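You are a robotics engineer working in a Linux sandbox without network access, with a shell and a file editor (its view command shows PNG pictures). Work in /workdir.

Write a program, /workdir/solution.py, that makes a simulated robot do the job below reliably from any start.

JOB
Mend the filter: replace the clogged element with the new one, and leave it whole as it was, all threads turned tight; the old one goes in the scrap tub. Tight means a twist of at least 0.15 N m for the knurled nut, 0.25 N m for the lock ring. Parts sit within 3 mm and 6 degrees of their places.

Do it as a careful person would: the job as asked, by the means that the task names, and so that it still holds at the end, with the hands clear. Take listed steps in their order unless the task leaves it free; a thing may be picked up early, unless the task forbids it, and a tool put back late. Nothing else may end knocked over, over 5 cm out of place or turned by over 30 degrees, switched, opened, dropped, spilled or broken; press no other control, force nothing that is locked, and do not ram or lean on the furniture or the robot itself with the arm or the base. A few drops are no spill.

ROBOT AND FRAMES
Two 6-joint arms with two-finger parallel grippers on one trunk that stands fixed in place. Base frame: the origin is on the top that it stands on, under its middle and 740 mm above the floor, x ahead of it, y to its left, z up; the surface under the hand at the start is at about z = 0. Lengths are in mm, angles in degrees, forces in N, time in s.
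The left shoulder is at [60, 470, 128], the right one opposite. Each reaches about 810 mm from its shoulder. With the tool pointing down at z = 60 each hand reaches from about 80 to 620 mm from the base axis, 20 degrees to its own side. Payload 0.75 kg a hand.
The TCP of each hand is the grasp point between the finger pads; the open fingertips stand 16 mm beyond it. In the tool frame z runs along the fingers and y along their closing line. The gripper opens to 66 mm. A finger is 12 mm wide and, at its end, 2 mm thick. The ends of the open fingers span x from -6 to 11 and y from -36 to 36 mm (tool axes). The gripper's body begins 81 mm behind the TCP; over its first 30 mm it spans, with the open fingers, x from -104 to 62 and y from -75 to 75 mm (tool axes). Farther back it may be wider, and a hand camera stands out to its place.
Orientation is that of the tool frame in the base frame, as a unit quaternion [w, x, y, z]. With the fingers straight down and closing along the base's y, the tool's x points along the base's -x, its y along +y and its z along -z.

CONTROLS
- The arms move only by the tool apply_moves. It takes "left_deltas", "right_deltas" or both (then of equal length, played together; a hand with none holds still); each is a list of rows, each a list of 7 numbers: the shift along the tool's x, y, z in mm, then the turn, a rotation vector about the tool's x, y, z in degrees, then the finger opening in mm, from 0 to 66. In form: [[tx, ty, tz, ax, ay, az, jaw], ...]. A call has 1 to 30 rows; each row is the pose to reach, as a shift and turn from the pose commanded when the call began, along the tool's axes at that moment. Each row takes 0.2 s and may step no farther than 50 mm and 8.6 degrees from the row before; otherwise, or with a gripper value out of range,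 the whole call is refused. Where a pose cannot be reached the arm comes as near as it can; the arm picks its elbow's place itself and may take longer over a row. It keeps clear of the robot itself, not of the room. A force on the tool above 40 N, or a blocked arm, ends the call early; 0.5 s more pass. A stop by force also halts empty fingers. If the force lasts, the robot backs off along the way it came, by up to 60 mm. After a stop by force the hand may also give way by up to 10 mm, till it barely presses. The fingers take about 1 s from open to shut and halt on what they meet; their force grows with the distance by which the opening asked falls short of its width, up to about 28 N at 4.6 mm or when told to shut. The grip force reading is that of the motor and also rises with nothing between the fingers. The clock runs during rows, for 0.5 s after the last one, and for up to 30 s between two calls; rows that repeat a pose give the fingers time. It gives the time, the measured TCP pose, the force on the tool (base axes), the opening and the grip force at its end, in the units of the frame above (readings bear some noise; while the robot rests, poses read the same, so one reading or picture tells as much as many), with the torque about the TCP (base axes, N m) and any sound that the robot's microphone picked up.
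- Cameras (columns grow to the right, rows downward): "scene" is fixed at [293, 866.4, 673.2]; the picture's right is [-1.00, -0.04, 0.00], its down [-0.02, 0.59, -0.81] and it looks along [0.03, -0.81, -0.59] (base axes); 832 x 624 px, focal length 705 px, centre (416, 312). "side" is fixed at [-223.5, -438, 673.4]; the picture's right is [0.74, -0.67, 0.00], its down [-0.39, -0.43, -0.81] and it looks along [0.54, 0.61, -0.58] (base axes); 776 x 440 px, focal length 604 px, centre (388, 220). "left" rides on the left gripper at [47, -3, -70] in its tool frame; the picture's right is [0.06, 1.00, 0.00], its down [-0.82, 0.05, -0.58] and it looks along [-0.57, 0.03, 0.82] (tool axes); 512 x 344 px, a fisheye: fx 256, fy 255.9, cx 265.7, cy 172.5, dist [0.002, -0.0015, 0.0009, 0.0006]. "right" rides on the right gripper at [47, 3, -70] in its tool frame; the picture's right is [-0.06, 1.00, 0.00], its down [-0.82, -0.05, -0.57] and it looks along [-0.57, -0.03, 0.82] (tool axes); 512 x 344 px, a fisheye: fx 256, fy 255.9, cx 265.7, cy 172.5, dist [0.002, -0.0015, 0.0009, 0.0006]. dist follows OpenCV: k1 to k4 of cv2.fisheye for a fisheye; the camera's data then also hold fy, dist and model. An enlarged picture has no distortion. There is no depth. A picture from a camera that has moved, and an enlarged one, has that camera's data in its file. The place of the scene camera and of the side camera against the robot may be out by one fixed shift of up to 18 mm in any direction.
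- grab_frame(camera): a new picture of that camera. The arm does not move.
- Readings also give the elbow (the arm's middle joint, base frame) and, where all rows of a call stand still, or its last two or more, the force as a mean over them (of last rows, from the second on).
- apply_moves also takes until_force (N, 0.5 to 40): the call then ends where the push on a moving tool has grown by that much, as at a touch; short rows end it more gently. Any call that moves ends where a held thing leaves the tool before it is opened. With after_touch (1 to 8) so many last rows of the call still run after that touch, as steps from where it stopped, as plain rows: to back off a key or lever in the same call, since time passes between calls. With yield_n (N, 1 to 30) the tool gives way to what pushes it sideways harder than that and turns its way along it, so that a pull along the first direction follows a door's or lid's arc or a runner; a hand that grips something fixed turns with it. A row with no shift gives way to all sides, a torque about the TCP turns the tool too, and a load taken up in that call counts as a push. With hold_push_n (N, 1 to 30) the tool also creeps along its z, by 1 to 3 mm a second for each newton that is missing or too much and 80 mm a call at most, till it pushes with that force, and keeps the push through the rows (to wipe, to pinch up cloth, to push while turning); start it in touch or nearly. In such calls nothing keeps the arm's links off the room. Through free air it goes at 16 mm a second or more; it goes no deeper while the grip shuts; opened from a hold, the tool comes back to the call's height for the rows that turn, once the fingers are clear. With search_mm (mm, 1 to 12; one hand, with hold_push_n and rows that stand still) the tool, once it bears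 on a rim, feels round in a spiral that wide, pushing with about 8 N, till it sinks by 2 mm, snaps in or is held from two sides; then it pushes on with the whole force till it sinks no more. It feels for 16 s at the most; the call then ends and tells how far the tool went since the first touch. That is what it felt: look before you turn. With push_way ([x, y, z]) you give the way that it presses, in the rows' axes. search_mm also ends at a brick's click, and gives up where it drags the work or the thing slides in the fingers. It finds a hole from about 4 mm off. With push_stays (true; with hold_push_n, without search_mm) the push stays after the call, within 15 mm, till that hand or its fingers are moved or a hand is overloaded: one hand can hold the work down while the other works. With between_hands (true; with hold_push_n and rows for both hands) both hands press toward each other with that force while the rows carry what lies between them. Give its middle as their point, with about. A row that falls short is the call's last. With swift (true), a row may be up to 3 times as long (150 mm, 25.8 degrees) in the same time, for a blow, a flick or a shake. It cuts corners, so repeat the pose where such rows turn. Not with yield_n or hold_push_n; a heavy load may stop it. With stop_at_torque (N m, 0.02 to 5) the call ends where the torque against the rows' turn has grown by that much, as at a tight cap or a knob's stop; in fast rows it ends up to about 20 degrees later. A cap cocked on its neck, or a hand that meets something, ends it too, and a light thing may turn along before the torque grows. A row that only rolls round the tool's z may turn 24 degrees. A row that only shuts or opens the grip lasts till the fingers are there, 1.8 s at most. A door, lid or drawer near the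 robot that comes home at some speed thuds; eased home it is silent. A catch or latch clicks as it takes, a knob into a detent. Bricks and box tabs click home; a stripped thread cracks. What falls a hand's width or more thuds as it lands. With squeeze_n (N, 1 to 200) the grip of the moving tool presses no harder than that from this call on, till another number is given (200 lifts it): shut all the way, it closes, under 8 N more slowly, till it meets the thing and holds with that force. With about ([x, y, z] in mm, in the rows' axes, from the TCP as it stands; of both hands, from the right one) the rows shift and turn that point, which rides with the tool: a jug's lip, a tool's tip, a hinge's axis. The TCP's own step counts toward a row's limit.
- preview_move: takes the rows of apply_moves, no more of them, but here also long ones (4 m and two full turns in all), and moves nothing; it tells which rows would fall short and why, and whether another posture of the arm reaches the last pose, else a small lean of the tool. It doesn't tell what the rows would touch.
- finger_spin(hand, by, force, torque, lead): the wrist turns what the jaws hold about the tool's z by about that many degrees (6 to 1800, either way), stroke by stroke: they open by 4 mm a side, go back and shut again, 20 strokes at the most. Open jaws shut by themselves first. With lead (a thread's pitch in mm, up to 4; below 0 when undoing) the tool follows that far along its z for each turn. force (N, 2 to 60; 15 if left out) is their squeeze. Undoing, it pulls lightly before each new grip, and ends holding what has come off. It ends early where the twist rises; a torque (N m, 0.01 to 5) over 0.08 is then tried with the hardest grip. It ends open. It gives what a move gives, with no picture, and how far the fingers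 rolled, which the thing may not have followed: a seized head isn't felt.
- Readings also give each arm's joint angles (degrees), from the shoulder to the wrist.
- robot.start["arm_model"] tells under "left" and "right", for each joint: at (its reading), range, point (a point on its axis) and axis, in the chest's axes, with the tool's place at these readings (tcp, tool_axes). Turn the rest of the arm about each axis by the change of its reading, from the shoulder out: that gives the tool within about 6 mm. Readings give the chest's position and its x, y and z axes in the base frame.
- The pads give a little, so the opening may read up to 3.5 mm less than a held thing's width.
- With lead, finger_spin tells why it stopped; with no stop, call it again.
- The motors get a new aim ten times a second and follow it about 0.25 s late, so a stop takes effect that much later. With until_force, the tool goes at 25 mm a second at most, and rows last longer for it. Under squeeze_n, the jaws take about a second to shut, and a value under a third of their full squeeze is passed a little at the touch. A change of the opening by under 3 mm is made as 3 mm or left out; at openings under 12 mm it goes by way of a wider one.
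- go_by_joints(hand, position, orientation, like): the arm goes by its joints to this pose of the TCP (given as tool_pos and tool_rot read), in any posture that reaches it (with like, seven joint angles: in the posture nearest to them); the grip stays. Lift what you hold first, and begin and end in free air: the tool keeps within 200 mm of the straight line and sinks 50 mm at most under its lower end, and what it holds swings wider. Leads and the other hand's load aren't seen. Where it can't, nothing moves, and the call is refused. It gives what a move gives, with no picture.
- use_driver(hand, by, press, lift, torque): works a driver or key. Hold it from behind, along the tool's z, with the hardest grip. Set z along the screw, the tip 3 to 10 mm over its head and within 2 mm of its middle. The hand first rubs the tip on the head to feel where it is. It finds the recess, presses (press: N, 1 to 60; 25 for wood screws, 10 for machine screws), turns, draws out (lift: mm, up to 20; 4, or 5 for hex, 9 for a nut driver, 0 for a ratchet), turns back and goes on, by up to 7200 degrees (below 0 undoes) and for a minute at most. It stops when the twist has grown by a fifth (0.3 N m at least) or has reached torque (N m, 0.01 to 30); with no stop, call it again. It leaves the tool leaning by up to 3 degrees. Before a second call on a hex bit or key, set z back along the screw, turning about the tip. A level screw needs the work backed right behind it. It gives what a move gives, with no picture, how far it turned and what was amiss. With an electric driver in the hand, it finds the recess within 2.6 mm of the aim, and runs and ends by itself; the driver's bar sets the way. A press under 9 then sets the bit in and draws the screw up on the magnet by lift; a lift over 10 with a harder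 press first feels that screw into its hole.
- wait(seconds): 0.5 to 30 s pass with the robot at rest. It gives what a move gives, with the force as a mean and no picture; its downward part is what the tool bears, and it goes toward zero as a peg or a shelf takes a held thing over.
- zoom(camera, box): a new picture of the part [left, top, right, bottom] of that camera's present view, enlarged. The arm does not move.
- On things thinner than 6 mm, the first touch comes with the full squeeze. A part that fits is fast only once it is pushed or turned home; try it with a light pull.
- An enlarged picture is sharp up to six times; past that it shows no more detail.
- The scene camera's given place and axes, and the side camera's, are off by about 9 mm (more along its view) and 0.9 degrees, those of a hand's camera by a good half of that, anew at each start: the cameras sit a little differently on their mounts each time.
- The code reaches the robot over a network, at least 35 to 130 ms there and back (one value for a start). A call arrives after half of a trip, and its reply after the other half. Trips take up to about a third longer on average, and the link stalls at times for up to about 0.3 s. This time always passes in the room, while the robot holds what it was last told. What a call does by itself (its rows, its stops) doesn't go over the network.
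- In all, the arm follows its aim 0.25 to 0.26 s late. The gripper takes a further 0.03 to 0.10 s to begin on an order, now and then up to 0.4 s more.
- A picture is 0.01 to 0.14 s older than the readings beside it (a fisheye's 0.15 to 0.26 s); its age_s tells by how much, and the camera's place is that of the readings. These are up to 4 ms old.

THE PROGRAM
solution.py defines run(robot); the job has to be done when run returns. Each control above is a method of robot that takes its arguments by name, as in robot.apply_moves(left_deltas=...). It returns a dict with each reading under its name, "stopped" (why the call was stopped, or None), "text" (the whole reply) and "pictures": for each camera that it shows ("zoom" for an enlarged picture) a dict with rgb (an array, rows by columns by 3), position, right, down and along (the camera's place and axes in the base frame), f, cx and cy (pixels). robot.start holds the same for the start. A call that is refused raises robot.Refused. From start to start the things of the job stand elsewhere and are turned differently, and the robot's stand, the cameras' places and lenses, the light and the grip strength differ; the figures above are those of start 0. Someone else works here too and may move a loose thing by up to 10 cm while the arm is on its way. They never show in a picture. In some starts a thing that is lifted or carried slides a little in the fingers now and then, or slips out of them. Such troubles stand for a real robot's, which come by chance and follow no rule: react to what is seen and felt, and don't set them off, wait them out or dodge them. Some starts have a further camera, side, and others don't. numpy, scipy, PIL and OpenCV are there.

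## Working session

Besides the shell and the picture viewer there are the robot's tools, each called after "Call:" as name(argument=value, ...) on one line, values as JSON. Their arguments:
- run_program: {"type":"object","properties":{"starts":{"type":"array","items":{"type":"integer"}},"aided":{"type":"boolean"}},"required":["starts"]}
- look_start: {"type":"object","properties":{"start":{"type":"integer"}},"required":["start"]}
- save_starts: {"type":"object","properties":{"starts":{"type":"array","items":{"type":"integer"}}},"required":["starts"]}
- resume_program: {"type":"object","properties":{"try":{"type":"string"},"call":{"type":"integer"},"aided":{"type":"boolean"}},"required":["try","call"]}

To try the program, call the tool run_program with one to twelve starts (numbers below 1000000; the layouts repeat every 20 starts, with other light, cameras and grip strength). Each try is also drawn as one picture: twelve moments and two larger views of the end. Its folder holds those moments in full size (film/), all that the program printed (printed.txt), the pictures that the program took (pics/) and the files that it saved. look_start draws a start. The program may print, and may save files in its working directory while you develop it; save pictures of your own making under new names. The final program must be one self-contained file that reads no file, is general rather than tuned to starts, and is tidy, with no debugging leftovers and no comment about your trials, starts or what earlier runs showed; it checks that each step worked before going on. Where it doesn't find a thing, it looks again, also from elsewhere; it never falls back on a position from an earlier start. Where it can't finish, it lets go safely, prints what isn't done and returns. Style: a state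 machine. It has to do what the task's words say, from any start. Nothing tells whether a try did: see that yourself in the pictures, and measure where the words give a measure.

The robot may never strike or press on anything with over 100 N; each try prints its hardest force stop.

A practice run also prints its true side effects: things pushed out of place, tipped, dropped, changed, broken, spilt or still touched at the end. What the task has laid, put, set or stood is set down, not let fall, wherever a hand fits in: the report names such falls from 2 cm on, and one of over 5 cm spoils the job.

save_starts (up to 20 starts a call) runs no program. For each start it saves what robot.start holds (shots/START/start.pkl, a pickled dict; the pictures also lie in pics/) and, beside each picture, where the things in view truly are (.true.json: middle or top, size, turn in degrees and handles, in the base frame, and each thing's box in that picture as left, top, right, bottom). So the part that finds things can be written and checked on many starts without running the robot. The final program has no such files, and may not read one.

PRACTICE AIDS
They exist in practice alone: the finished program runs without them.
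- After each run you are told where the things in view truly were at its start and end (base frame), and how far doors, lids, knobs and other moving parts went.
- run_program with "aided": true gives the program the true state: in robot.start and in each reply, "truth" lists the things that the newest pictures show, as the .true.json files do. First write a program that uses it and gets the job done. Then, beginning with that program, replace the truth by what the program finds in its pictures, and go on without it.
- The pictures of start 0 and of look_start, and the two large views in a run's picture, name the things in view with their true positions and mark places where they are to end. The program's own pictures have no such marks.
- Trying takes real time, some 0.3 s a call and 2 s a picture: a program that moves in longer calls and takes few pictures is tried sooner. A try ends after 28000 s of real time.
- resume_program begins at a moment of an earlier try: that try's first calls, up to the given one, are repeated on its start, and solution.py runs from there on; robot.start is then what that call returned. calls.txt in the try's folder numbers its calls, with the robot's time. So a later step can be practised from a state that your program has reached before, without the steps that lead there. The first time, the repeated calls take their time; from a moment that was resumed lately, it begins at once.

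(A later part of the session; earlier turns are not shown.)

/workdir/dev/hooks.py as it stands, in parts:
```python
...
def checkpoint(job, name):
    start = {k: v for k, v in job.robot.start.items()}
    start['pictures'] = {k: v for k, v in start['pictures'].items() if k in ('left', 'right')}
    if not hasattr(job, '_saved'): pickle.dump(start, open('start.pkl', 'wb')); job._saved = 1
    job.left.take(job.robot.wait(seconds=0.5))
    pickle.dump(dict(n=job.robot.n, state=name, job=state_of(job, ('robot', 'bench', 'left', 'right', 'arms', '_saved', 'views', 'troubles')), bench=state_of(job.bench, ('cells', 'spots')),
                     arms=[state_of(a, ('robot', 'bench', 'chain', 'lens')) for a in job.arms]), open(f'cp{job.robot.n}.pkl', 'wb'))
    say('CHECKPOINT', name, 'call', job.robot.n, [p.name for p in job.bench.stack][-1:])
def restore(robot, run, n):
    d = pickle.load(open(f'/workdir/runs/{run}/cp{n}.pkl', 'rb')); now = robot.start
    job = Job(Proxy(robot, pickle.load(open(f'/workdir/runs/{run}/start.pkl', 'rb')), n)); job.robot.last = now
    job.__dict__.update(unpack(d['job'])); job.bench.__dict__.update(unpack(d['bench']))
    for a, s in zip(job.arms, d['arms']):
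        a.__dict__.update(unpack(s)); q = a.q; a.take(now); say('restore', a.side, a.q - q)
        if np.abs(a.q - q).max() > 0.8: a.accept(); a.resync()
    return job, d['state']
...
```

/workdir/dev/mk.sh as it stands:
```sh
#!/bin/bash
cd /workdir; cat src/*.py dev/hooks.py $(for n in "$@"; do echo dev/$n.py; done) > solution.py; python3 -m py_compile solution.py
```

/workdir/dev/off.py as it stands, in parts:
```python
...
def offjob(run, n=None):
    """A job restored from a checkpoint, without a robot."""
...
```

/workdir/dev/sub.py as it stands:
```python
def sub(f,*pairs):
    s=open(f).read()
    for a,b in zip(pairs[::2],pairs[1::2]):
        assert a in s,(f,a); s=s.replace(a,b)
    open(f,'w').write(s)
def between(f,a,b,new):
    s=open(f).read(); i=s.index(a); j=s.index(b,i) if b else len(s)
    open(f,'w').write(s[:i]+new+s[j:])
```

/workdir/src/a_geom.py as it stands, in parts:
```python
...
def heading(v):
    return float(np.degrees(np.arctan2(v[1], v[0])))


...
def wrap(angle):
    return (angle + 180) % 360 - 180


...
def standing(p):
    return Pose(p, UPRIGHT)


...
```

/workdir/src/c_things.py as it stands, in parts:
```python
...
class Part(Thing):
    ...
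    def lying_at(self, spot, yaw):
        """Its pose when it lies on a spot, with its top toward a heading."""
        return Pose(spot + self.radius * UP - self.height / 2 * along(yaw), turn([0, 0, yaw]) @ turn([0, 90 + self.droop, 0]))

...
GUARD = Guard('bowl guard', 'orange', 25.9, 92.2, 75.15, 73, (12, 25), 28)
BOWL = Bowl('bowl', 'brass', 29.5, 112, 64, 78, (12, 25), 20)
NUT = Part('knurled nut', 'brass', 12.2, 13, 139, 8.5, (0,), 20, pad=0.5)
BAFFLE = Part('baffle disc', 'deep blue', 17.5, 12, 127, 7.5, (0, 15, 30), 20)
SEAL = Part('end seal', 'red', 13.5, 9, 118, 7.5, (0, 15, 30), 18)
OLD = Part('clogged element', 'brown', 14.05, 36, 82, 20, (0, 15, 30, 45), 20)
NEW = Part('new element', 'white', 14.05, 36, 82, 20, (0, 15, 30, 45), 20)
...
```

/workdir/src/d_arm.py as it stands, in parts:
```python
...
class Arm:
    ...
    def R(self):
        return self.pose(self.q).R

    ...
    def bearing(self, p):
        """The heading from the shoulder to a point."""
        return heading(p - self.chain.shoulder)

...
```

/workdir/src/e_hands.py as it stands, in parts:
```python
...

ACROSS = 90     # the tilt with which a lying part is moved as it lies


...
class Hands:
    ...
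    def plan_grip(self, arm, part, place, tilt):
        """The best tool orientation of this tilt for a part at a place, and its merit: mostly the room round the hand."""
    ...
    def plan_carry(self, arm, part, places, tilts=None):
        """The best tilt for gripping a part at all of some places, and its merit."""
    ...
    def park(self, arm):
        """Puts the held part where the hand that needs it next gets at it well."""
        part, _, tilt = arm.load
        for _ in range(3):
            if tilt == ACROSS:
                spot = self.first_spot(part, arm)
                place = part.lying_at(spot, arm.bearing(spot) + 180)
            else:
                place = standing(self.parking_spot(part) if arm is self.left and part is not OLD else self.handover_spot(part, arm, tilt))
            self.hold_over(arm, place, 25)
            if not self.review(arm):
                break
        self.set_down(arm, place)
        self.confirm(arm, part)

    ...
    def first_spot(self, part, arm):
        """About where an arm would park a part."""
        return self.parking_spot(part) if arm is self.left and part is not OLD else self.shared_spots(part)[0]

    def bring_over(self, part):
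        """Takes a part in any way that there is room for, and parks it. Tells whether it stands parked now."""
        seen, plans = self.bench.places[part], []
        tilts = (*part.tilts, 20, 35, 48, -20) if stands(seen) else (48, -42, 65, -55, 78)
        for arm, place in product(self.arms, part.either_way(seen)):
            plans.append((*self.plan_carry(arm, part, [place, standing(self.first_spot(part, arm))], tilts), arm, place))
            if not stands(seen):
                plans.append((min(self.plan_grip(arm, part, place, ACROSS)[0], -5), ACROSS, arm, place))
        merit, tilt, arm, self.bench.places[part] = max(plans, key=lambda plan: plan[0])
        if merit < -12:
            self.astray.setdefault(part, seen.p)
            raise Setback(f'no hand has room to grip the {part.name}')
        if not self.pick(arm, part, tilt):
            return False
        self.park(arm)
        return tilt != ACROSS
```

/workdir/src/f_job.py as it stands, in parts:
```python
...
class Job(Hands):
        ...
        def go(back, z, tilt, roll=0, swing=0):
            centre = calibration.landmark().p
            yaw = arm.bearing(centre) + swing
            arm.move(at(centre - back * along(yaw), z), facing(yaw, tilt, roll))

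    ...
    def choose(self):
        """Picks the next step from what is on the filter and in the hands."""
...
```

```bash
cd /workdir && cat > /tmp/a5.py <<'EOF'
exec(open('/workdir/dev/off.py').read())
for part in (GUARD,BOWL,NUT,SEAL,BAFFLE,NEW,OLD):
    job=offjob('032_start46'); job.bench.places.pop(part,None)
    for arm in job.arms:
        spot=job.first_spot(part,arm)
        for dy in (0,180):
            pl=part.lying_at(spot, arm.bearing(spot)+dy); print(f'{part.name:16s}', arm.side, spot[:2], dy, [round(job.plan_grip(arm,part,pl,t)[0],0) for t in (90,-90)], [(t,round(job.plan_grip(arm,part,pl,t)[0],0), round(job.plan_grip(arm,part,standing(spot),t)[0],0)) for t in (48,-42,65,-55,78)])
EOF
python3 /tmp/a5.py
```

```text
bowl guard       left [315. 600.] 0 [20, -inf] [(48, 20, 18.0), (-42, -inf, 20.0), (65, 20, 18.0), (-55, -inf, 18.0), (78, 20, 18.0)]
bowl guard       left [315. 600.] 180 [-inf, 20] [(48, -inf, 18.0), (-42, -inf, 20.0), (65, -inf, 18.0), (-55, -inf, 18.0), (78, -inf, 18.0)]
bowl guard       right [180.  15.] 0 [20, -inf] [(48, -inf, 18.0), (-42, -inf, 16.0), (65, -inf, 19.0), (-55, -inf, 8.0), (78, -inf, 19.0)]
bowl guard       right [180.  15.] 180 [-inf, 20] [(48, -inf, 18.0), (-42, -inf, 16.0), (65, -inf, 19.0), (-55, -inf, 8.0), (78, -inf, 19.0)]
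bowl             left [405. 465.] 0 [20, -inf] [(48, -inf, 18.0), (-42, -inf, 18.0), (65, 20, 18.0), (-55, -inf, 18.0), (78, 20, 18.0)]
bowl             left [405. 465.] 180 [-inf, 20] [(48, -inf, 18.0), (-42, -inf, 18.0), (65, -inf, 18.0), (-55, -inf, 18.0), (78, -inf, 18.0)]
bowl             right [180.  15.] 0 [17.0, -inf] [(48, -inf, 18.0), (-42, -inf, 16.0), (65, -inf, 18.0), (-55, -inf, 13.0), (78, -inf, 19.0)]
bowl             right [180.  15.] 180 [-inf, 20] [(48, -inf, 18.0), (-42, -inf, 16.0), (65, -inf, 18.0), (-55, -inf, 13.0), (78, -inf, 19.0)]
knurled nut      left [165. 135.] 0 [20, -inf] [(48, 12.0, 12.0), (-42, -inf, 19.0), (65, 20, -inf), (-55, -inf, -inf), (78, 20, -inf)]
knurled nut      left [165. 135.] 180 [-inf, 20] [(48, -inf, 12.0), (-42, -inf, 19.0), (65, -inf, -inf), (-55, -inf, -inf), (78, -inf, -inf)]
knurled nut      right [210.   0.] 0 [20, -inf] [(48, -inf, 18.0), (-42, -inf, 10.0), (65, -inf, -inf), (-55, -inf, -inf), (78, 20, -inf)]
knurled nut      right [210.   0.] 180 [-inf, 20] [(48, -inf, 18.0), (-42, -inf, 10.0), (65, -inf, -inf), (-55, -inf, -inf), (78, -inf, -inf)]
end seal         left [ 60. 150.] 0 [20, -inf] [(48, -7.0, 12.0), (-42, -inf, 18.0), (65, -4.0, -inf), (-55, -inf, -inf), (78, -1.0, -inf)]
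end seal         left [ 60. 150.] 180 [-inf, 20] [(48, -inf, 12.0), (-42, -inf, 18.0), (65, -inf, -inf), (-55, -inf, -inf), (78, -inf, -inf)]
end seal         right [210.   0.] 0 [20, -inf] [(48, -inf, 18.0), (-42, -inf, 10.0), (65, -inf, -inf), (-55, -inf, -inf), (78, 18.0, -inf)]
end seal         right [210.   0.] 180 [-inf, 20] [(48, -inf, 18.0), (-42, -inf, 10.0), (65, -inf, -inf), (-55, -inf, -inf), (78, -inf, -inf)]
baffle disc      left [120. 195.] 0 [20, -inf] [(48, 20, 18.0), (-42, -inf, 20.0), (65, 20, -inf), (-55, -inf, -inf), (78, 20, -inf)]
baffle disc      left [120. 195.] 180 [-inf, 20] [(48, -inf, 18.0), (-42, -inf, 20.0), (65, -inf, -inf), (-55, -inf, -inf), (78, -inf, -inf)]
baffle disc      right [210.   0.] 0 [20, -inf] [(48, -inf, 18.0), (-42, -inf, 9.0), (65, -inf, -inf), (-55, -inf, -inf), (78, 19.0, -inf)]
baffle disc      right [210.   0.] 180 [-inf, 20] [(48, -inf, 18.0), (-42, -inf, 9.0), (65, -inf, -inf), (-55, -inf, -inf), (78, -inf, -inf)]
new element      left [165. 135.] 0 [20, -inf] [(48, 11.0, 18.0), (-42, -inf, 19.0), (65, 20, -inf), (-55, -inf, -inf), (78, 20, -inf)]
new element      left [165. 135.] 180 [-inf, 20] [(48, -inf, 18.0), (-42, -inf, 19.0), (65, -inf, -inf), (-55, -inf, -inf), (78, -inf, -inf)]
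new element      right [210.   0.] 0 [20, -inf] [(48, -inf, 18.0), (-42, -inf, 12.0), (65, -inf, -inf), (-55, -inf, -inf), (78, 19.0, -inf)]
new element      right [210.   0.] 180 [-inf, 20] [(48, -inf, 18.0), (-42, -inf, 12.0), (65, -inf, -inf), (-55, -inf, -inf), (78, -inf, -inf)]
clogged element  left [210.   0.] 0 [20, -inf] [(48, -inf, 18.0), (-42, -inf, 14.0), (65, -inf, -inf), (-55, -inf, -inf), (78, 20, -inf)]
clogged element  left [210.   0.] 180 [-inf, 20] [(48, -inf, 18.0), (-42, -inf, 14.0), (65, -inf, -inf), (-55, -inf, -inf), (78, -inf, -inf)]
clogged element  right [210.   0.] 0 [20, -inf] [(48, -inf, 18.0), (-42, -inf, 12.0), (65, -inf, -inf), (-55, -inf, -inf), (78, 19.0, -inf)]
clogged element  right [210.   0.] 180 [-inf, 20] [(48, -inf, 18.0), (-42, -inf, 12.0), (65, -inf, -inf), (-55, -inf, -inf), (78, -inf, -inf)]
```

```bash
cd /workdir && cat > /tmp/ed3.py <<'EOF'
exec(open('/workdir/dev/sub.py').read())
sub('src/e_hands.py', '''ACROSS = 90     # the tilt with which a lying part is moved as it lies
''', '''RIGHTING = (48, -42, 65, -55, 78)       # the tilts with which a lying part can be stood up
ACROSS = (90, -90)                      # and those with which it is moved as it lies
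''',
'''            if tilt == ACROSS:
                spot = self.first_spot(part, arm)
                place = part.lying_at(spot, arm.bearing(spot) + 180)
''', '''            if tilt in ACROSS:
                place = self.lying_place(part, arm, tilt)
''',
'''    def bring_over(self''', '''    def lying_place(self, part, arm, tilt):
        """A place where an arm can lay a part, and then grip it so as to stand it up."""
        spot = self.first_spot(part, arm)
        return max((part.lying_at(spot, yaw) for yaw in range(0, 360, 15)),
                   key=lambda place: min(self.plan_grip(arm, part, place, tilt)[0], self.plan_carry(arm, part, [place], RIGHTING[:2])[0]))

    def bring_over(self''',
"else (48, -42, 65, -55, 78)", "else RIGHTING",
'''                plans.append((min(self.plan_grip(arm, part, place, ACROSS)[0], -5), ACROSS, arm, place))
''', '''                plans += [(self.plan_grip(arm, part, place, tilt)[0] / 2 - 12, tilt, arm, place) for tilt in ACROSS]
''', "return tilt != ACROSS", "return tilt not in ACROSS")
EOF
python3 /tmp/ed3.py; cat > /tmp/a5.py <<'EOF'
exec(open('/workdir/dev/off.py').read())
import time
for part in (GUARD,BOWL,NUT,SEAL,BAFFLE,NEW,OLD):
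    job=offjob('032_start46'); job.bench.places.pop(part,None)
    for arm in job.arms:
        spot=job.first_spot(part,arm)
        for t in ACROSS:
            t0=time.time(); pl=job.lying_place(part,arm,t); print(f'{part.name:16s}', arm.side, t, spot[:2], round(wrap(heading(pl.R[:,2])-arm.bearing(spot))), job.plan_grip(arm,part,pl,t)[0], job.plan_carry(arm,part,[pl,standing(spot)],RIGHTING), round(time.time()-t0,1))
EOF
python3 /tmp/a5.py
```

```text
bowl guard       left 90 [315. 600.] -27 20 (13.7, -42) 0.4
bowl guard       left -90 [315. 600.] -27 20 (13.7, -42) 0.4
bowl guard       right 90 [180.  15.] -91 20 (9.5, 65) 0.9
bowl guard       right -90 [180.  15.] -91 20 (9.5, 65) 0.9
bowl             left 90 [405. 465.] 46 20 (12.2, -42) 0.4
bowl             left -90 [405. 465.] 46 20 (12.2, -42) 0.4
bowl             right 90 [180.  15.] -91 20 (7.550000000000001, 78) 0.9
bowl             right -90 [180.  15.] -91 20 (7.550000000000001, 78) 1.0
knurled nut      left 90 [165. 135.] -32 20 (12.95, -42) 0.5
knurled nut      left -90 [165. 135.] -32 20 (12.95, -42) 0.5
knurled nut      right 90 [210.   0.] 153 20 (11.3, 48) 0.8
knurled nut      right -90 [210.   0.] 153 20 (11.3, 48) 0.8
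end seal         left 90 [ 60. 150.] 45 20 (11.2, -42) 0.5
end seal         left -90 [ 60. 150.] 45 18.07954150898543 (11.2, -42) 0.6
end seal         right 90 [210.   0.] 153 20 (11.3, 48) 0.8
end seal         right -90 [210.   0.] 153 20 (11.3, 48) 0.9
baffle disc      left 90 [120. 195.] 123 20 (13.7, -42) 0.5
baffle disc      left -90 [120. 195.] 123 20 (13.7, -42) 0.5
baffle disc      right 90 [210.   0.] 153 20 (11.3, 48) 0.9
baffle disc      right -90 [210.   0.] 153 20 (11.3, 48) 0.9
new element      left 90 [165. 135.] -32 20 (12.95, -42) 0.4
new element      left -90 [165. 135.] -32 20 (12.95, -42) 0.4
new element      right 90 [210.   0.] 153 20 (11.3, 48) 0.8
new element      right -90 [210.   0.] 153 20 (11.3, 48) 0.9
clogged element  left 90 [210.   0.] -153 20 (7.963388692497657, -42) 1.1
clogged element  left -90 [210.   0.] -153 20 (7.963388692497657, -42) 1.1
clogged element  right 90 [210.   0.] 153 20 (11.3, 48) 0.9
clogged element  right -90 [210.   0.] 153 20 (11.3, 48) 0.9
```

```bash
cd /workdir && cat > dev/res.sh <<'EOF'
#!/bin/bash
# res.sh RUN N SECONDS
cd /workdir; cat > dev/s11.py <<EOT
def run(robot):
    job, state = restore(robot, '$1', $2); end = robot.start['time'] + $3; choose = job.choose
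    job.choose = lambda: 'done' if NOW[0] > end else choose()
    go(job)
EOT
dev/mk.sh s8 s11
EOF
chmod +x dev/res.sh; sed -i "s/'_saved', 'views', 'troubles')/'_saved', 'views', 'troubles', 'choose')/" dev/hooks.py; dev/res.sh 032_start46 545 260
```

```text
(no output)
```

Call:
resume_program(try="032_start46", call=545, aided=true)

```text
start 46: the program ran to its end; ended at 1207 s after 131 calls; force stops 0; side effects: filter clogged is still touched; picture: runs/033_start46/film.png
truly, at the start (base frame, mm): swirl vane middle [320.0, 150.0, 76.0], turned -90.0 degrees; new element middle [247.0, -110.0, 18.0], turned 129.0 degrees; end seal middle [320.0, 150.0, 122.0], turned -90.0 degrees; baffle disc middle [320.0, 150.0, 133.0], turned -90.0 degrees; clear filter bowl middle [320.0, 150.0, 120.0], turned -90.0 degrees; knurled nut middle [320.0, 150.0, 145.0], turned -90.0 degrees; lock ring middle [320.0, 150.0, 64.0], turned -90.0 degrees; bowl guard middle [320.0, 150.0, 121.0], turned -90.0 degrees; clogged element middle [320.0, 150.0, 100.0], turned -90.0 degrees; scrap tub top [350.0, -180.0, 4.0], turned -90.0 degrees; scrap tub middle [350.0, -180.0, 23.0], turned -90.0 degrees; leaflet middle [585.0, 54.0, 133.0], turned -79.0 degrees
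truly, at the end (base frame, mm): swirl vane middle [320.0, 150.0, 76.0], turned -90.0 degrees; new element middle [247.0, -110.0, 18.0], turned 129.0 degrees; end seal middle [62.0, 152.0, 5.0], turned -128.0 degrees; baffle disc middle [122.0, 196.0, 6.0], turned -116.0 degrees; clear filter bowl middle [366.0, 448.0, 56.0], turned -37.0 degrees; knurled nut middle [274.0, 391.0, 7.0], turned 68.0 degrees; lock ring middle [365.0, 448.0, 10.0], turned 52.0 degrees; bowl guard middle [336.0, 595.0, 46.0], turned -25.0 degrees; clogged element middle [126.0, -41.0, 43.0], turned 102.0 degrees; scrap tub top [350.0, -180.0, 4.0], turned -90.0 degrees; scrap tub middle [350.0, -180.0, 23.0], turned -90.0 degrees
The filter is mended.
```

```bash
cd /workdir; grep "locate\|STATE\|SEEK\|grip\|release" runs/033_start46/log.txt | cut -c1-200; dev/res.sh 032_start53 670 120
```

```text
  946 STATE retrieve
  962   locate scrap tub v1 p=[ 349.93 -181.16   -0.  ] n=61 share=0.76 miss=0.07 x=[ 0.33  3.89 -0.   -0.   -0.   -0.19] [truth [350.0, -180.0] z0.0 yaw -90.0 tilt 0 age 0]
  963   SEEK clogged element
  973   locate clogged element v3 p=[287.13 -36.31  14.07] n=106 share=1.00 miss=0.17 x=[ 2.13 -0.72  0.02  0.   -0.   -0.01] [truth [299.0, -22.0] z-5.0 yaw -31.0 tilt 90 age 0]
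  985   locate clogged element v4 p=[291.12 -39.74  14.01] n=106 share=1.00 miss=0.13 x=[ -1.87  -0.15  -0.04  -0.     0.   -15.04] [truth [299.0, -22.0] z-5.0 yaw -31.0 tilt 90 age 0]
 1005   locate clogged element v5 p=[289.2  -36.63  12.21] n=93 share=0.88 miss=0.38 x=[ 0.97  1.81 -1.8  -0.    0.   -0.28] [truth [299.0, -22.0] z-5.0 yaw -31.0 tilt 90 age 0]
 1014   gripped      p=[303.   -14.46  23.16] dp=[ 0.42 -0.71  0.95] dR=[-0.1   0.02 -0.19] q6=123.3 F=[-2.1  2.9  0.5] M=[-0.08 -0.01  0.05] gap=25.1 foot=[289.2  -36.63  12.21]
 1017   grip clogged element v6 [25.24 -0.02 11.63] tilt 90.0 gap 25.1 foot [290.42 -38.08  36.74] [truth [300.0, -25.0] z20.0 yaw -31.0 tilt 90 age 0]
 1035   grip clogged element v8 [25.26 -0.03 11.61] tilt 90.0 gap 25.1 foot [222.42 -11.4   39.12] [truth [210.0, 1.0] z22.0 yaw 45.0 tilt 90 age 0]
 1040   release      p=[205.45   4.81  22.8 ] dp=[ 0.6  -0.3   4.14] dR=[-0.35  0.08  0.04] q6=-151.9 F=[-0.3  3.8  0.5] M=[-0.07  0.   -0.02] gap=25.1 foot=[223.33 -13.09  11.28]
 1046   locate clogged element v9 p=[223.08 -13.97  11.82] n=93 share=0.88 miss=0.45 x=[-1.15  2.38 -2.23 -0.   -0.    0.33] [truth [211.0, -2.0] z-5.0 yaw 44.0 tilt 90 age 0]
 1047 STATE retrieve
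 1064   locate clogged element v10 p=[224.82 -15.65  14.08] n=101 share=0.95 miss=0.29 x=[ 0.04 -0.97  0.03 -0.   -0.    0.21] [truth [211.0, -2.0] z-5.0 yaw 44.0 tilt 90 age 0]
 1081   locate clogged element v11 p=[223.58 -13.67  11.07] n=89 share=0.84 miss=0.49 x=[ 3.98 -5.21 -3.    0.    0.    0.12] [truth [211.0, -2.0] z-5.0 yaw 44.0 tilt 90 age 0]
 1095   gripped      p=[203.01   5.02  20.02] dp=[-0.82 -0.83  0.02] dR=[-0.11  0.18 -0.21] q6=120.5 F=[-0.4 -0.9  0.1] M=[ 0.03 -0.01  0.1 ] gap=25.1 foot=[223.58 -13.67  11.07]
 1098   grip clogged element v12 [-12.39   0.06  26.61] tilt -42.0 gap 25.1 foot [222.42 -15.87  37.05] [truth [210.0, -4.0] z20.0 yaw 44.0 tilt 90 age 0]
 1108   grip clogged element v14 [-12.42   0.03  26.63] tilt -42.0 gap 25.1 foot [212.87   0.92  27.61] [truth [212.0, 0.0] z30.0 yaw 109.0 tilt 179 age 0]
 1112   release      p=[219.84   0.69  26.01] dp=[1.27 1.06 1.9 ] dR=[ 0.24 -0.05  0.41] q6=53.6 F=[0.7 0.9 0.5] M=[ 0.08  0.   -0.07] gap=25.1 foot=[211.29   1.13  -2.1 ]
 1118   locate clogged element v15 p=[211.29   1.49  -1.65] n=93 share=0.88 miss=0.17 x=[-4.99  0.05 -1.65 -0.    0.   -0.  ] [truth [211.0, 1.0] z0.0 yaw 109.0 tilt 179 age 5]
 1119 STATE scrap
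 1135   locate clogged element None [truth [126.0, -42.0] z0.0 yaw 110.0 tilt 180 age 0]
 1136   SEEK clogged element
 1173   locate clogged element v20 p=[126.27 -42.54  -0.1 ] n=106 share=1.00 miss=0.15 x=[ 0.27 -2.54 -0.1  -0.    0.   -0.  ] [truth [126.0, -42.0] z0.0 yaw 110.0 tilt 180 age 0]
 1175 STATE scrap
 1191   locate clogged element v21 p=[127.4  -43.01   0.51] n=84 share=0.79 miss=0.17 x=[ 1.14  3.9   0.61 -0.    0.   -0.  ] [truth [126.0, -42.0] z0.0 yaw 110.0 tilt 180 age 0]
 1203   gripped      p=[127.92 -39.61  31.17] dp=[0.05 0.44 0.66] dR=[ 0.19 -0.05 -0.17] q6=0.8 F=[-0.3  1.8  0. ] M=[-0.09 -0.05  0.03] gap=25.8 foot=[127.4  -43.01   0.51]
 1206   grip clogged element v22 [ 3.16 -0.16 30.31] tilt 0.0 gap 25.5 foot [127.22 -41.23  25.86] [truth [126.0, -41.0] z25.0 yaw 102.0 tilt 180 age 0]
```

Call:
resume_program(try="032_start53", call=670, aided=true)

```text
start 53: the program ran to its end; ended at 1243 s after 100 calls; force stops 0; side effects: filter nut is still touched; picture: runs/034_start53/film.png
truly, at the start (base frame, mm): swirl vane middle [270.0, 150.0, 76.0], turned -90.0 degrees; new element middle [135.0, 49.0, 18.0], turned 116.0 degrees; clear filter bowl middle [270.0, 150.0, 120.0], turned -90.0 degrees; knurled nut middle [270.0, 150.0, 145.0], turned -90.0 degrees; lock ring middle [270.0, 150.0, 64.0], turned -90.0 degrees; bowl guard middle [270.0, 150.0, 121.0], turned -90.0 degrees; clogged element middle [270.0, 150.0, 100.0], turned -90.0 degrees; scrap tub top [300.0, -180.0, 4.0], turned -90.0 degrees; scrap tub middle [300.0, -180.0, 23.0], turned -90.0 degrees; leaflet middle [550.0, 267.0, 133.0], turned -88.0 degrees
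truly, at the end (base frame, mm): swirl vane middle [270.0, 150.0, 76.0], turned -89.0 degrees; new element middle [270.0, 150.0, 100.0], turned -112.0 degrees; end seal middle [270.0, 150.0, 123.0], turned -87.0 degrees; baffle disc middle [270.0, 150.0, 133.0], turned -108.0 degrees; clear filter bowl middle [478.0, 589.0, 56.0], turned -18.0 degrees; knurled nut middle [120.0, 192.0, 32.0], turned -10.0 degrees; lock ring middle [478.0, 590.0, 10.0], turned 59.0 degrees; bowl guard middle [329.0, 603.0, 46.0], turned -7.0 degrees; clogged element middle [299.0, -179.0, 22.0], turned -126.0 degrees; scrap tub top [300.0, -180.0, 4.0], turned -90.0 degrees; scrap tub middle [300.0, -180.0, 23.0], turned -90.0 degrees; air hose parcel middle [620.0, -380.0, 45.0], turned -85.0 degrees; leaflet middle [550.0, 267.0, 133.0], turned -88.0 degrees
The filter is mended.
```

```bash
cd /workdir; grep "locate\|STATE\|SEEK\|grip\|release" runs/034_start53/log.txt | cut -c1-200; echo "hook(Arm, 'move', after=lambda s, r, *a, **k: show(s, 'moved'))" > dev/s12.py; dev/res.sh 032_start9 1035 200; dev/mk.sh s8 s11 s12
```

```text
 1106 STATE retrieve
 1106   SEEK baffle disc
 1121   locate baffle disc v1 p=[137.6  175.7    0.05] n=68 share=0.83 miss=0.19 x=[-2.4   3.7   0.05  0.   -0.   -0.  ] [truth [138.0, 174.0] z-3.0 yaw -104.0 tilt 27 age 0]
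 1130   locate baffle disc v2 p=[137.66 172.07   0.06] n=64 share=0.78 miss=0.51 x=[-0.34  4.07  0.06 -0.    0.   -0.  ] [truth [138.0, 174.0] z-3.0 yaw -104.0 tilt 27 age 0]
 1140   locate baffle disc None [truth [138.0, 174.0] z-3.0 yaw -104.0 tilt 27 age 0]
 1160   gripped      p=[138.07 172.26  19.73] dp=[ 0.83 -0.24  0.55] dR=[ 0.01 -0.22  0.  ] q6=56.5 F=[ 0.9  0.2 -0.1] M=[-0.04 -0.03 -0.07] gap=32.0 foot=[137.66 172.07   0.06]
 1163   grip baffle disc v5 [ 6.91 -0.48 18.41] tilt 20.0 gap 32.0 foot [137.78 173.04  25.07] [truth [139.0, 174.0] z22.0 yaw -112.0 tilt 27 age 0]
 1167   grip baffle disc v7 [ 6.91 -0.48 18.41] tilt 20.0 gap 32.0 foot [ 43.99 180.96  25.29] [truth [45.0, 180.0] z22.0 yaw -145.0 tilt 27 age 0]
 1171   release      p=[ 44.52 178.72  19.22] dp=[-0.98 -1.18  3.55] dR=[-0.34 -0.06 -0.19] q6=31.2 F=[0.3 5.6 8.6] M=[ 0.19  0.14 -0.08] gap=31.8 foot=[ 44.04 178.7   -0.45]
 1177   locate baffle disc v8 p=[ 45.38 177.63   1.07] n=82 share=1.00 miss=0.13 x=[ 1.5  -4.51  1.07 -0.    0.   -0.  ] [truth [45.0, 178.0] z0.0 yaw -143.0 tilt 0 age 0]
 1178 STATE put_on
 1183   locate baffle disc v9 p=[ 45.53 177.28   0.89] n=80 share=0.98 miss=0.15 x=[-0.48  4.24 -0.18 -0.    0.    0.  ] [truth [45.0, 178.0] z0.0 yaw -143.0 tilt 0 age 0]
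 1196   gripped      p=[ 45.27 174.02  18.9 ] dp=[-0.11 -0.27  0.5 ] dR=[0.1  0.13 0.23] q6=-3.1 F=[ 0.2  1.8 -0.4] M=[-0.05 -0.03  0.05] gap=34.0 foot=[ 45.53 177.28   0.89]
 1199   grip baffle disc v10 [ 4.    0.3  17.42] tilt 0.0 gap 34.0 foot [ 45.76 177.72  26.86] [truth [46.0, 178.0] z25.0 yaw -143.0 tilt 0 age 0]
 1200 STATE put_on
 1206   grip baffle disc v11 [ 3.99  0.29 17.44] tilt 0.0 gap 34.0 foot [270.76 149.53 165.98] [truth [270.0, 151.0] z166.0 yaw -107.0 tilt 0 age 0]
 1220   release      p=[272.6  145.06 144.97] dp=[ 0.22 -0.57  3.53] dR=[-0.19 -0.02  0.05] q6=-3.1 F=[-0.8  0.2  3.2] M=[-0.06  0.03  0.01] gap=34.0 foot=[270.66 148.49 127.52]
 1225 STATE put_on
 1233   locate knurled nut v12 p=[120.45 193.44   1.42] n=82 share=0.98 miss=0.83 x=[ 3.75 -6.22  0.49  0.   -0.    0.  ] [truth [120.0, 194.0] z0.0 yaw -10.0 tilt 0 age 0]
 1240   gripped      p=[120.21 192.68  19.78] dp=[-0.34 -0.27 -0.14] dR=[0.04 0.21 0.22] q6=-3.1 F=[ 0.2 -0.6  0.6] M=[0.03 0.03 0.05] gap=22.5 foot=[120.45 193.44   1.42]
 1243   grip knurled nut v13 [ 0.62  0.27 18.24] tilt 0.0 gap 22.5 foot [119.82 192.02  26.62] [truth [120.0, 192.0] z25.0 yaw -10.0 tilt 0 age 0]
```

Call:
resume_program(try="032_start9", call=1035, aided=true)

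```text
start 9: the program ran to its end; ended at 1770 s after 39 calls; force stops 0; side effects: none; picture: runs/035_start9/film.png
truly, at the start (base frame, mm): swirl vane middle [270.0, 150.0, 76.0], turned -90.0 degrees; new element middle [263.0, 0.0, 18.0], turned 100.0 degrees; end seal middle [270.0, 150.0, 122.0], turned -90.0 degrees; baffle disc middle [270.0, 150.0, 133.0], turned -90.0 degrees; clear filter bowl middle [270.0, 150.0, 120.0], turned -90.0 degrees; knurled nut middle [270.0, 150.0, 145.0], turned -90.0 degrees; lock ring middle [270.0, 150.0, 64.0], turned -90.0 degrees; bowl guard middle [270.0, 150.0, 121.0], turned -90.0 degrees; clogged element middle [270.0, 150.0, 100.0], turned -90.0 degrees; scrap tub top [300.0, -180.0, 4.0], turned -90.0 degrees; scrap tub middle [300.0, -180.0, 23.0], turned -90.0 degrees; leaflet middle [574.0, 88.0, 133.0], turned -80.0 degrees
truly, at the end (base frame, mm): swirl vane middle [270.0, 150.0, 76.0], turned -90.0 degrees; new element middle [270.0, 149.0, 100.0], turned 108.0 degrees; end seal middle [270.0, 150.0, 122.0], turned -85.0 degrees; baffle disc middle [269.0, 150.0, 133.0], turned -104.0 degrees; clear filter bowl middle [270.0, 150.0, 120.0], turned -46.0 degrees; knurled nut middle [270.0, 150.0, 145.0], turned 146.0 degrees; lock ring middle [270.0, 150.0, 64.0], turned -43.0 degrees; bowl guard middle [270.0, 150.0, 121.0], turned -99.0 degrees; clogged element middle [300.0, -180.0, 22.0], turned 161.0 degrees; scrap tub top [300.0, -180.0, 4.0], turned -90.0 degrees; scrap tub middle [300.0, -180.0, 23.0], turned -90.0 degrees; air hose parcel middle [620.0, -380.0, 45.0], turned -85.0 degrees
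The filter is mended.
```

```bash
cd /workdir; tail -32 runs/035_start9/log.txt | cut -c1-170
```

```text
 1710 CHECKPOINT put_on call 1036 ['bowl']
 1710     scrap tub [ 309.81 -185.05]
 1710 STATE put_on
 1715   grip bowl guard v0 [16.61  0.02 82.04] tilt 12.0 gap 50.8 foot [267.53 134.5  191.48] [truth [269.0, 149.0] z190.0 yaw -98.0 tilt 1 age 0]
 1718   moved        p=[267.66 135.81 253.6 ] dp=[-0.68 -1.41 -0.09] dR=[-0.17  0.14 -0.21] q6=-2.1 F=[ 2.4 -3.2  0.7] M=[0.03 0.02 0.01] gap=50.8 foot=[267.91 134.88 169
 1718     carry [268.79 136.55 170.  ] miss [-0.88 -1.67 -0.09] F [ 2.4 -3.2  0.7]
 1728    slow settle 10s [ 0.44 -0.52  2.  ] bias [-0.12 -0.09 -0.15  0.26  0.08 -0.03]
 1730   moved        p=[268.23 137.27 238.83] dp=[-0.11  0.04  1.13] dR=[-0.19  0.15  0.12] q6=-2.0 F=[ 1.3 -1.9  1.5] M=[ 0.07  0.06 -0.01] gap=50.8 foot=[268.46 136.32 
 1730     carry [268.79 136.55 154.  ] miss [-0.33 -0.23  1.13] F [ 1.3 -1.9  1.5]
 1735   moved        p=[269.   137.2  164.98] dp=[ 0.65 -0.03  0.13] dR=[-0.21  0.18  0.34] q6=-1.9 F=[ 0.7 -0.4  0.7] M=[0.08 0.02 0.02] gap=50.8 foot=[269.18 136.21  81
 1735     carry [268.79 136.55  81.15] miss [ 0.39 -0.34  0.13] F [ 0.7 -0.4  0.7]
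 1737   moved        p=[269.34 137.14 159.93] dp=[ 1.   -0.09  4.08] dR=[-0.36 -0.14  0.29] q6=-1.9 F=[-0.9  1.4  3.4] M=[-0.02 -0.07 -0.01] gap=50.8 foot=[270.   135.94 
 1737     carry [268.79 136.55  72.15] miss [ 1.21 -0.61  4.09] F [-0.9  1.4  3.4]
 1737   release      p=[269.34 137.14 159.93] dp=[ 1.   -0.09  4.08] dR=[-0.36 -0.14  0.29] q6=-1.9 F=[-0.9  1.4  3.4] M=[-0.02 -0.07 -0.01] gap=50.8 foot=[270.   135.94 
 1742   moved        p=[269.41 136.06 213.  ] dp=[ 0.07 -0.98  2.  ] dR=[-0.13 -0.07  0.1 ] q6=-1.6 F=[ 0.8 -2.2  1.1] M=[ 0.03  0.03 -0.09] gap=65.8 
 1742 STATE push_guard
 1748   moved        p=[270.05 133.61 191.19] dp=[-0.07 -0.81 -0.16] dR=[-0.17 -0.02  0.03] q6=-1.9 F=[ 1.2 -0.7 -0.5] M=[0.02 0.02 0.  ] gap=31.7 
 1750   moved        p=[270.05 133.24 183.94] dp=[-0.07 -1.18  3.59] dR=[-0.47 -0.12  0.05] q6=-1.9 F=[0.1 1.5 4.4] M=[ 0.06 -0.07  0.02] gap=31.5 
 1751   moved        p=[270.07 133.14 183.9 ] dp=[-0.04 -1.29  6.55] dR=[-0.84 -0.3   0.07] q6=-1.9 F=[ 1.  -1.7  8.6] M=[ 0.2  -0.01  0.08] gap=31.5 
 1752   moved        p=[270.19 133.23 183.93] dp=[ 0.08 -1.2   9.58] dR=[-1.   -0.35 -0.02] q6=-2.1 F=[-0.5 -0.7 10.6] M=[0.17 0.08 0.02] gap=31.5 
 1753   moved        p=[270.11 133.35 183.98] dp=[-0.01 -1.08 12.63] dR=[-1.53 -0.83  0.12] q6=-1.9 F=[-0.7  1.6 12.7] M=[0.15 0.07 0.  ] gap=31.5 
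 1754   moved        p=[270.04 133.44 184.05] dp=[-0.08 -0.98 15.7 ] dR=[-1.9  -1.02  0.15] q6=-1.9 F=[-1.6  2.7 16. ] M=[0.24 0.07 0.08] gap=31.5 
 1756    NOTE 1065 heard: snap
 1756   moved        p=[270.05 134.14 183.01] dp=[-0.07 -0.28 17.66] dR=[-1.86 -1.18  0.01] q6=-2.0 F=[-4.3  4.7 18.5] M=[0.19 0.05 0.03] gap=31.5 
 1758   moved        p=[268.93 134.86 216.71] dp=[-1.18  0.43  3.36] dR=[-0.49 -0.09 -0.02] q6=-2.0 F=[-2.9  2.5 -1.1] M=[ 0.05 -0.03 -0.04] gap=31.7 
 1759 CHECKPOINT inspect call 1067 ['bowl guard']
 1759     scrap tub [ 309.81 -185.05]
 1759 STATE inspect
 1764   on filter bowl guard True v1 [truth [270.0, 150.0] z75.0 yaw -99.0 tilt 0 age 0]
 1766 CHECKPOINT withdraw call 1072 ['bowl guard']
 1766     scrap tub [ 309.81 -185.05]
 1766 STATE withdraw
```

```bash
cd /workdir && cat > dev/lint.py <<'EOF'
import ast,re,collections
s=open('/workdir/solution.py').read(); t=ast.parse(s)
words=collections.Counter(re.findall(r'\w+',s))
for n in ast.walk(t):
    names=[]
    if isinstance(n,(ast.FunctionDef,ast.ClassDef)): names=[n.name]
    elif isinstance(n,(ast.Import,ast.ImportFrom)): names=[a.asname or a.name for a in n.names]
    elif isinstance(n,ast.Attribute) and isinstance(n.ctx,ast.Store): names=[n.attr]
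    elif isinstance(n,ast.Name) and isinstance(n.ctx,ast.Store): names=[n.id]
    for x in names:
        if words[x]<2 and x!='run': print('unused',x,n.lineno)
for f in ast.walk(t):
    if isinstance(f,ast.FunctionDef):
        st={n.id for n in ast.walk(f) if isinstance(n,ast.Name) and isinstance(n.ctx,ast.Store)}|{a.arg for a in f.args.args}
        ld={n.id for n in ast.walk(f) if isinstance(n,ast.Name) and isinstance(n.ctx,ast.Load)}
        for x in st-ld-{'_','self'}: print('unused local',f.name,x)
L=s.split('\n'); print(len(L),'lines; longest',max(map(len,L)),'; over 120:',sum(len(l)>120 for l in L),'; over 130:',sum(len(l)>130 for l in L))
EOF
cat src/*.py > solution.py && python3 -m py_compile solution.py && python3 dev/lint.py; cp solution.py bak/final_036.py
```

```text
unused local check_grip foot
1829 lines; longest 147 ; over 120: 41 ; over 130: 11
```

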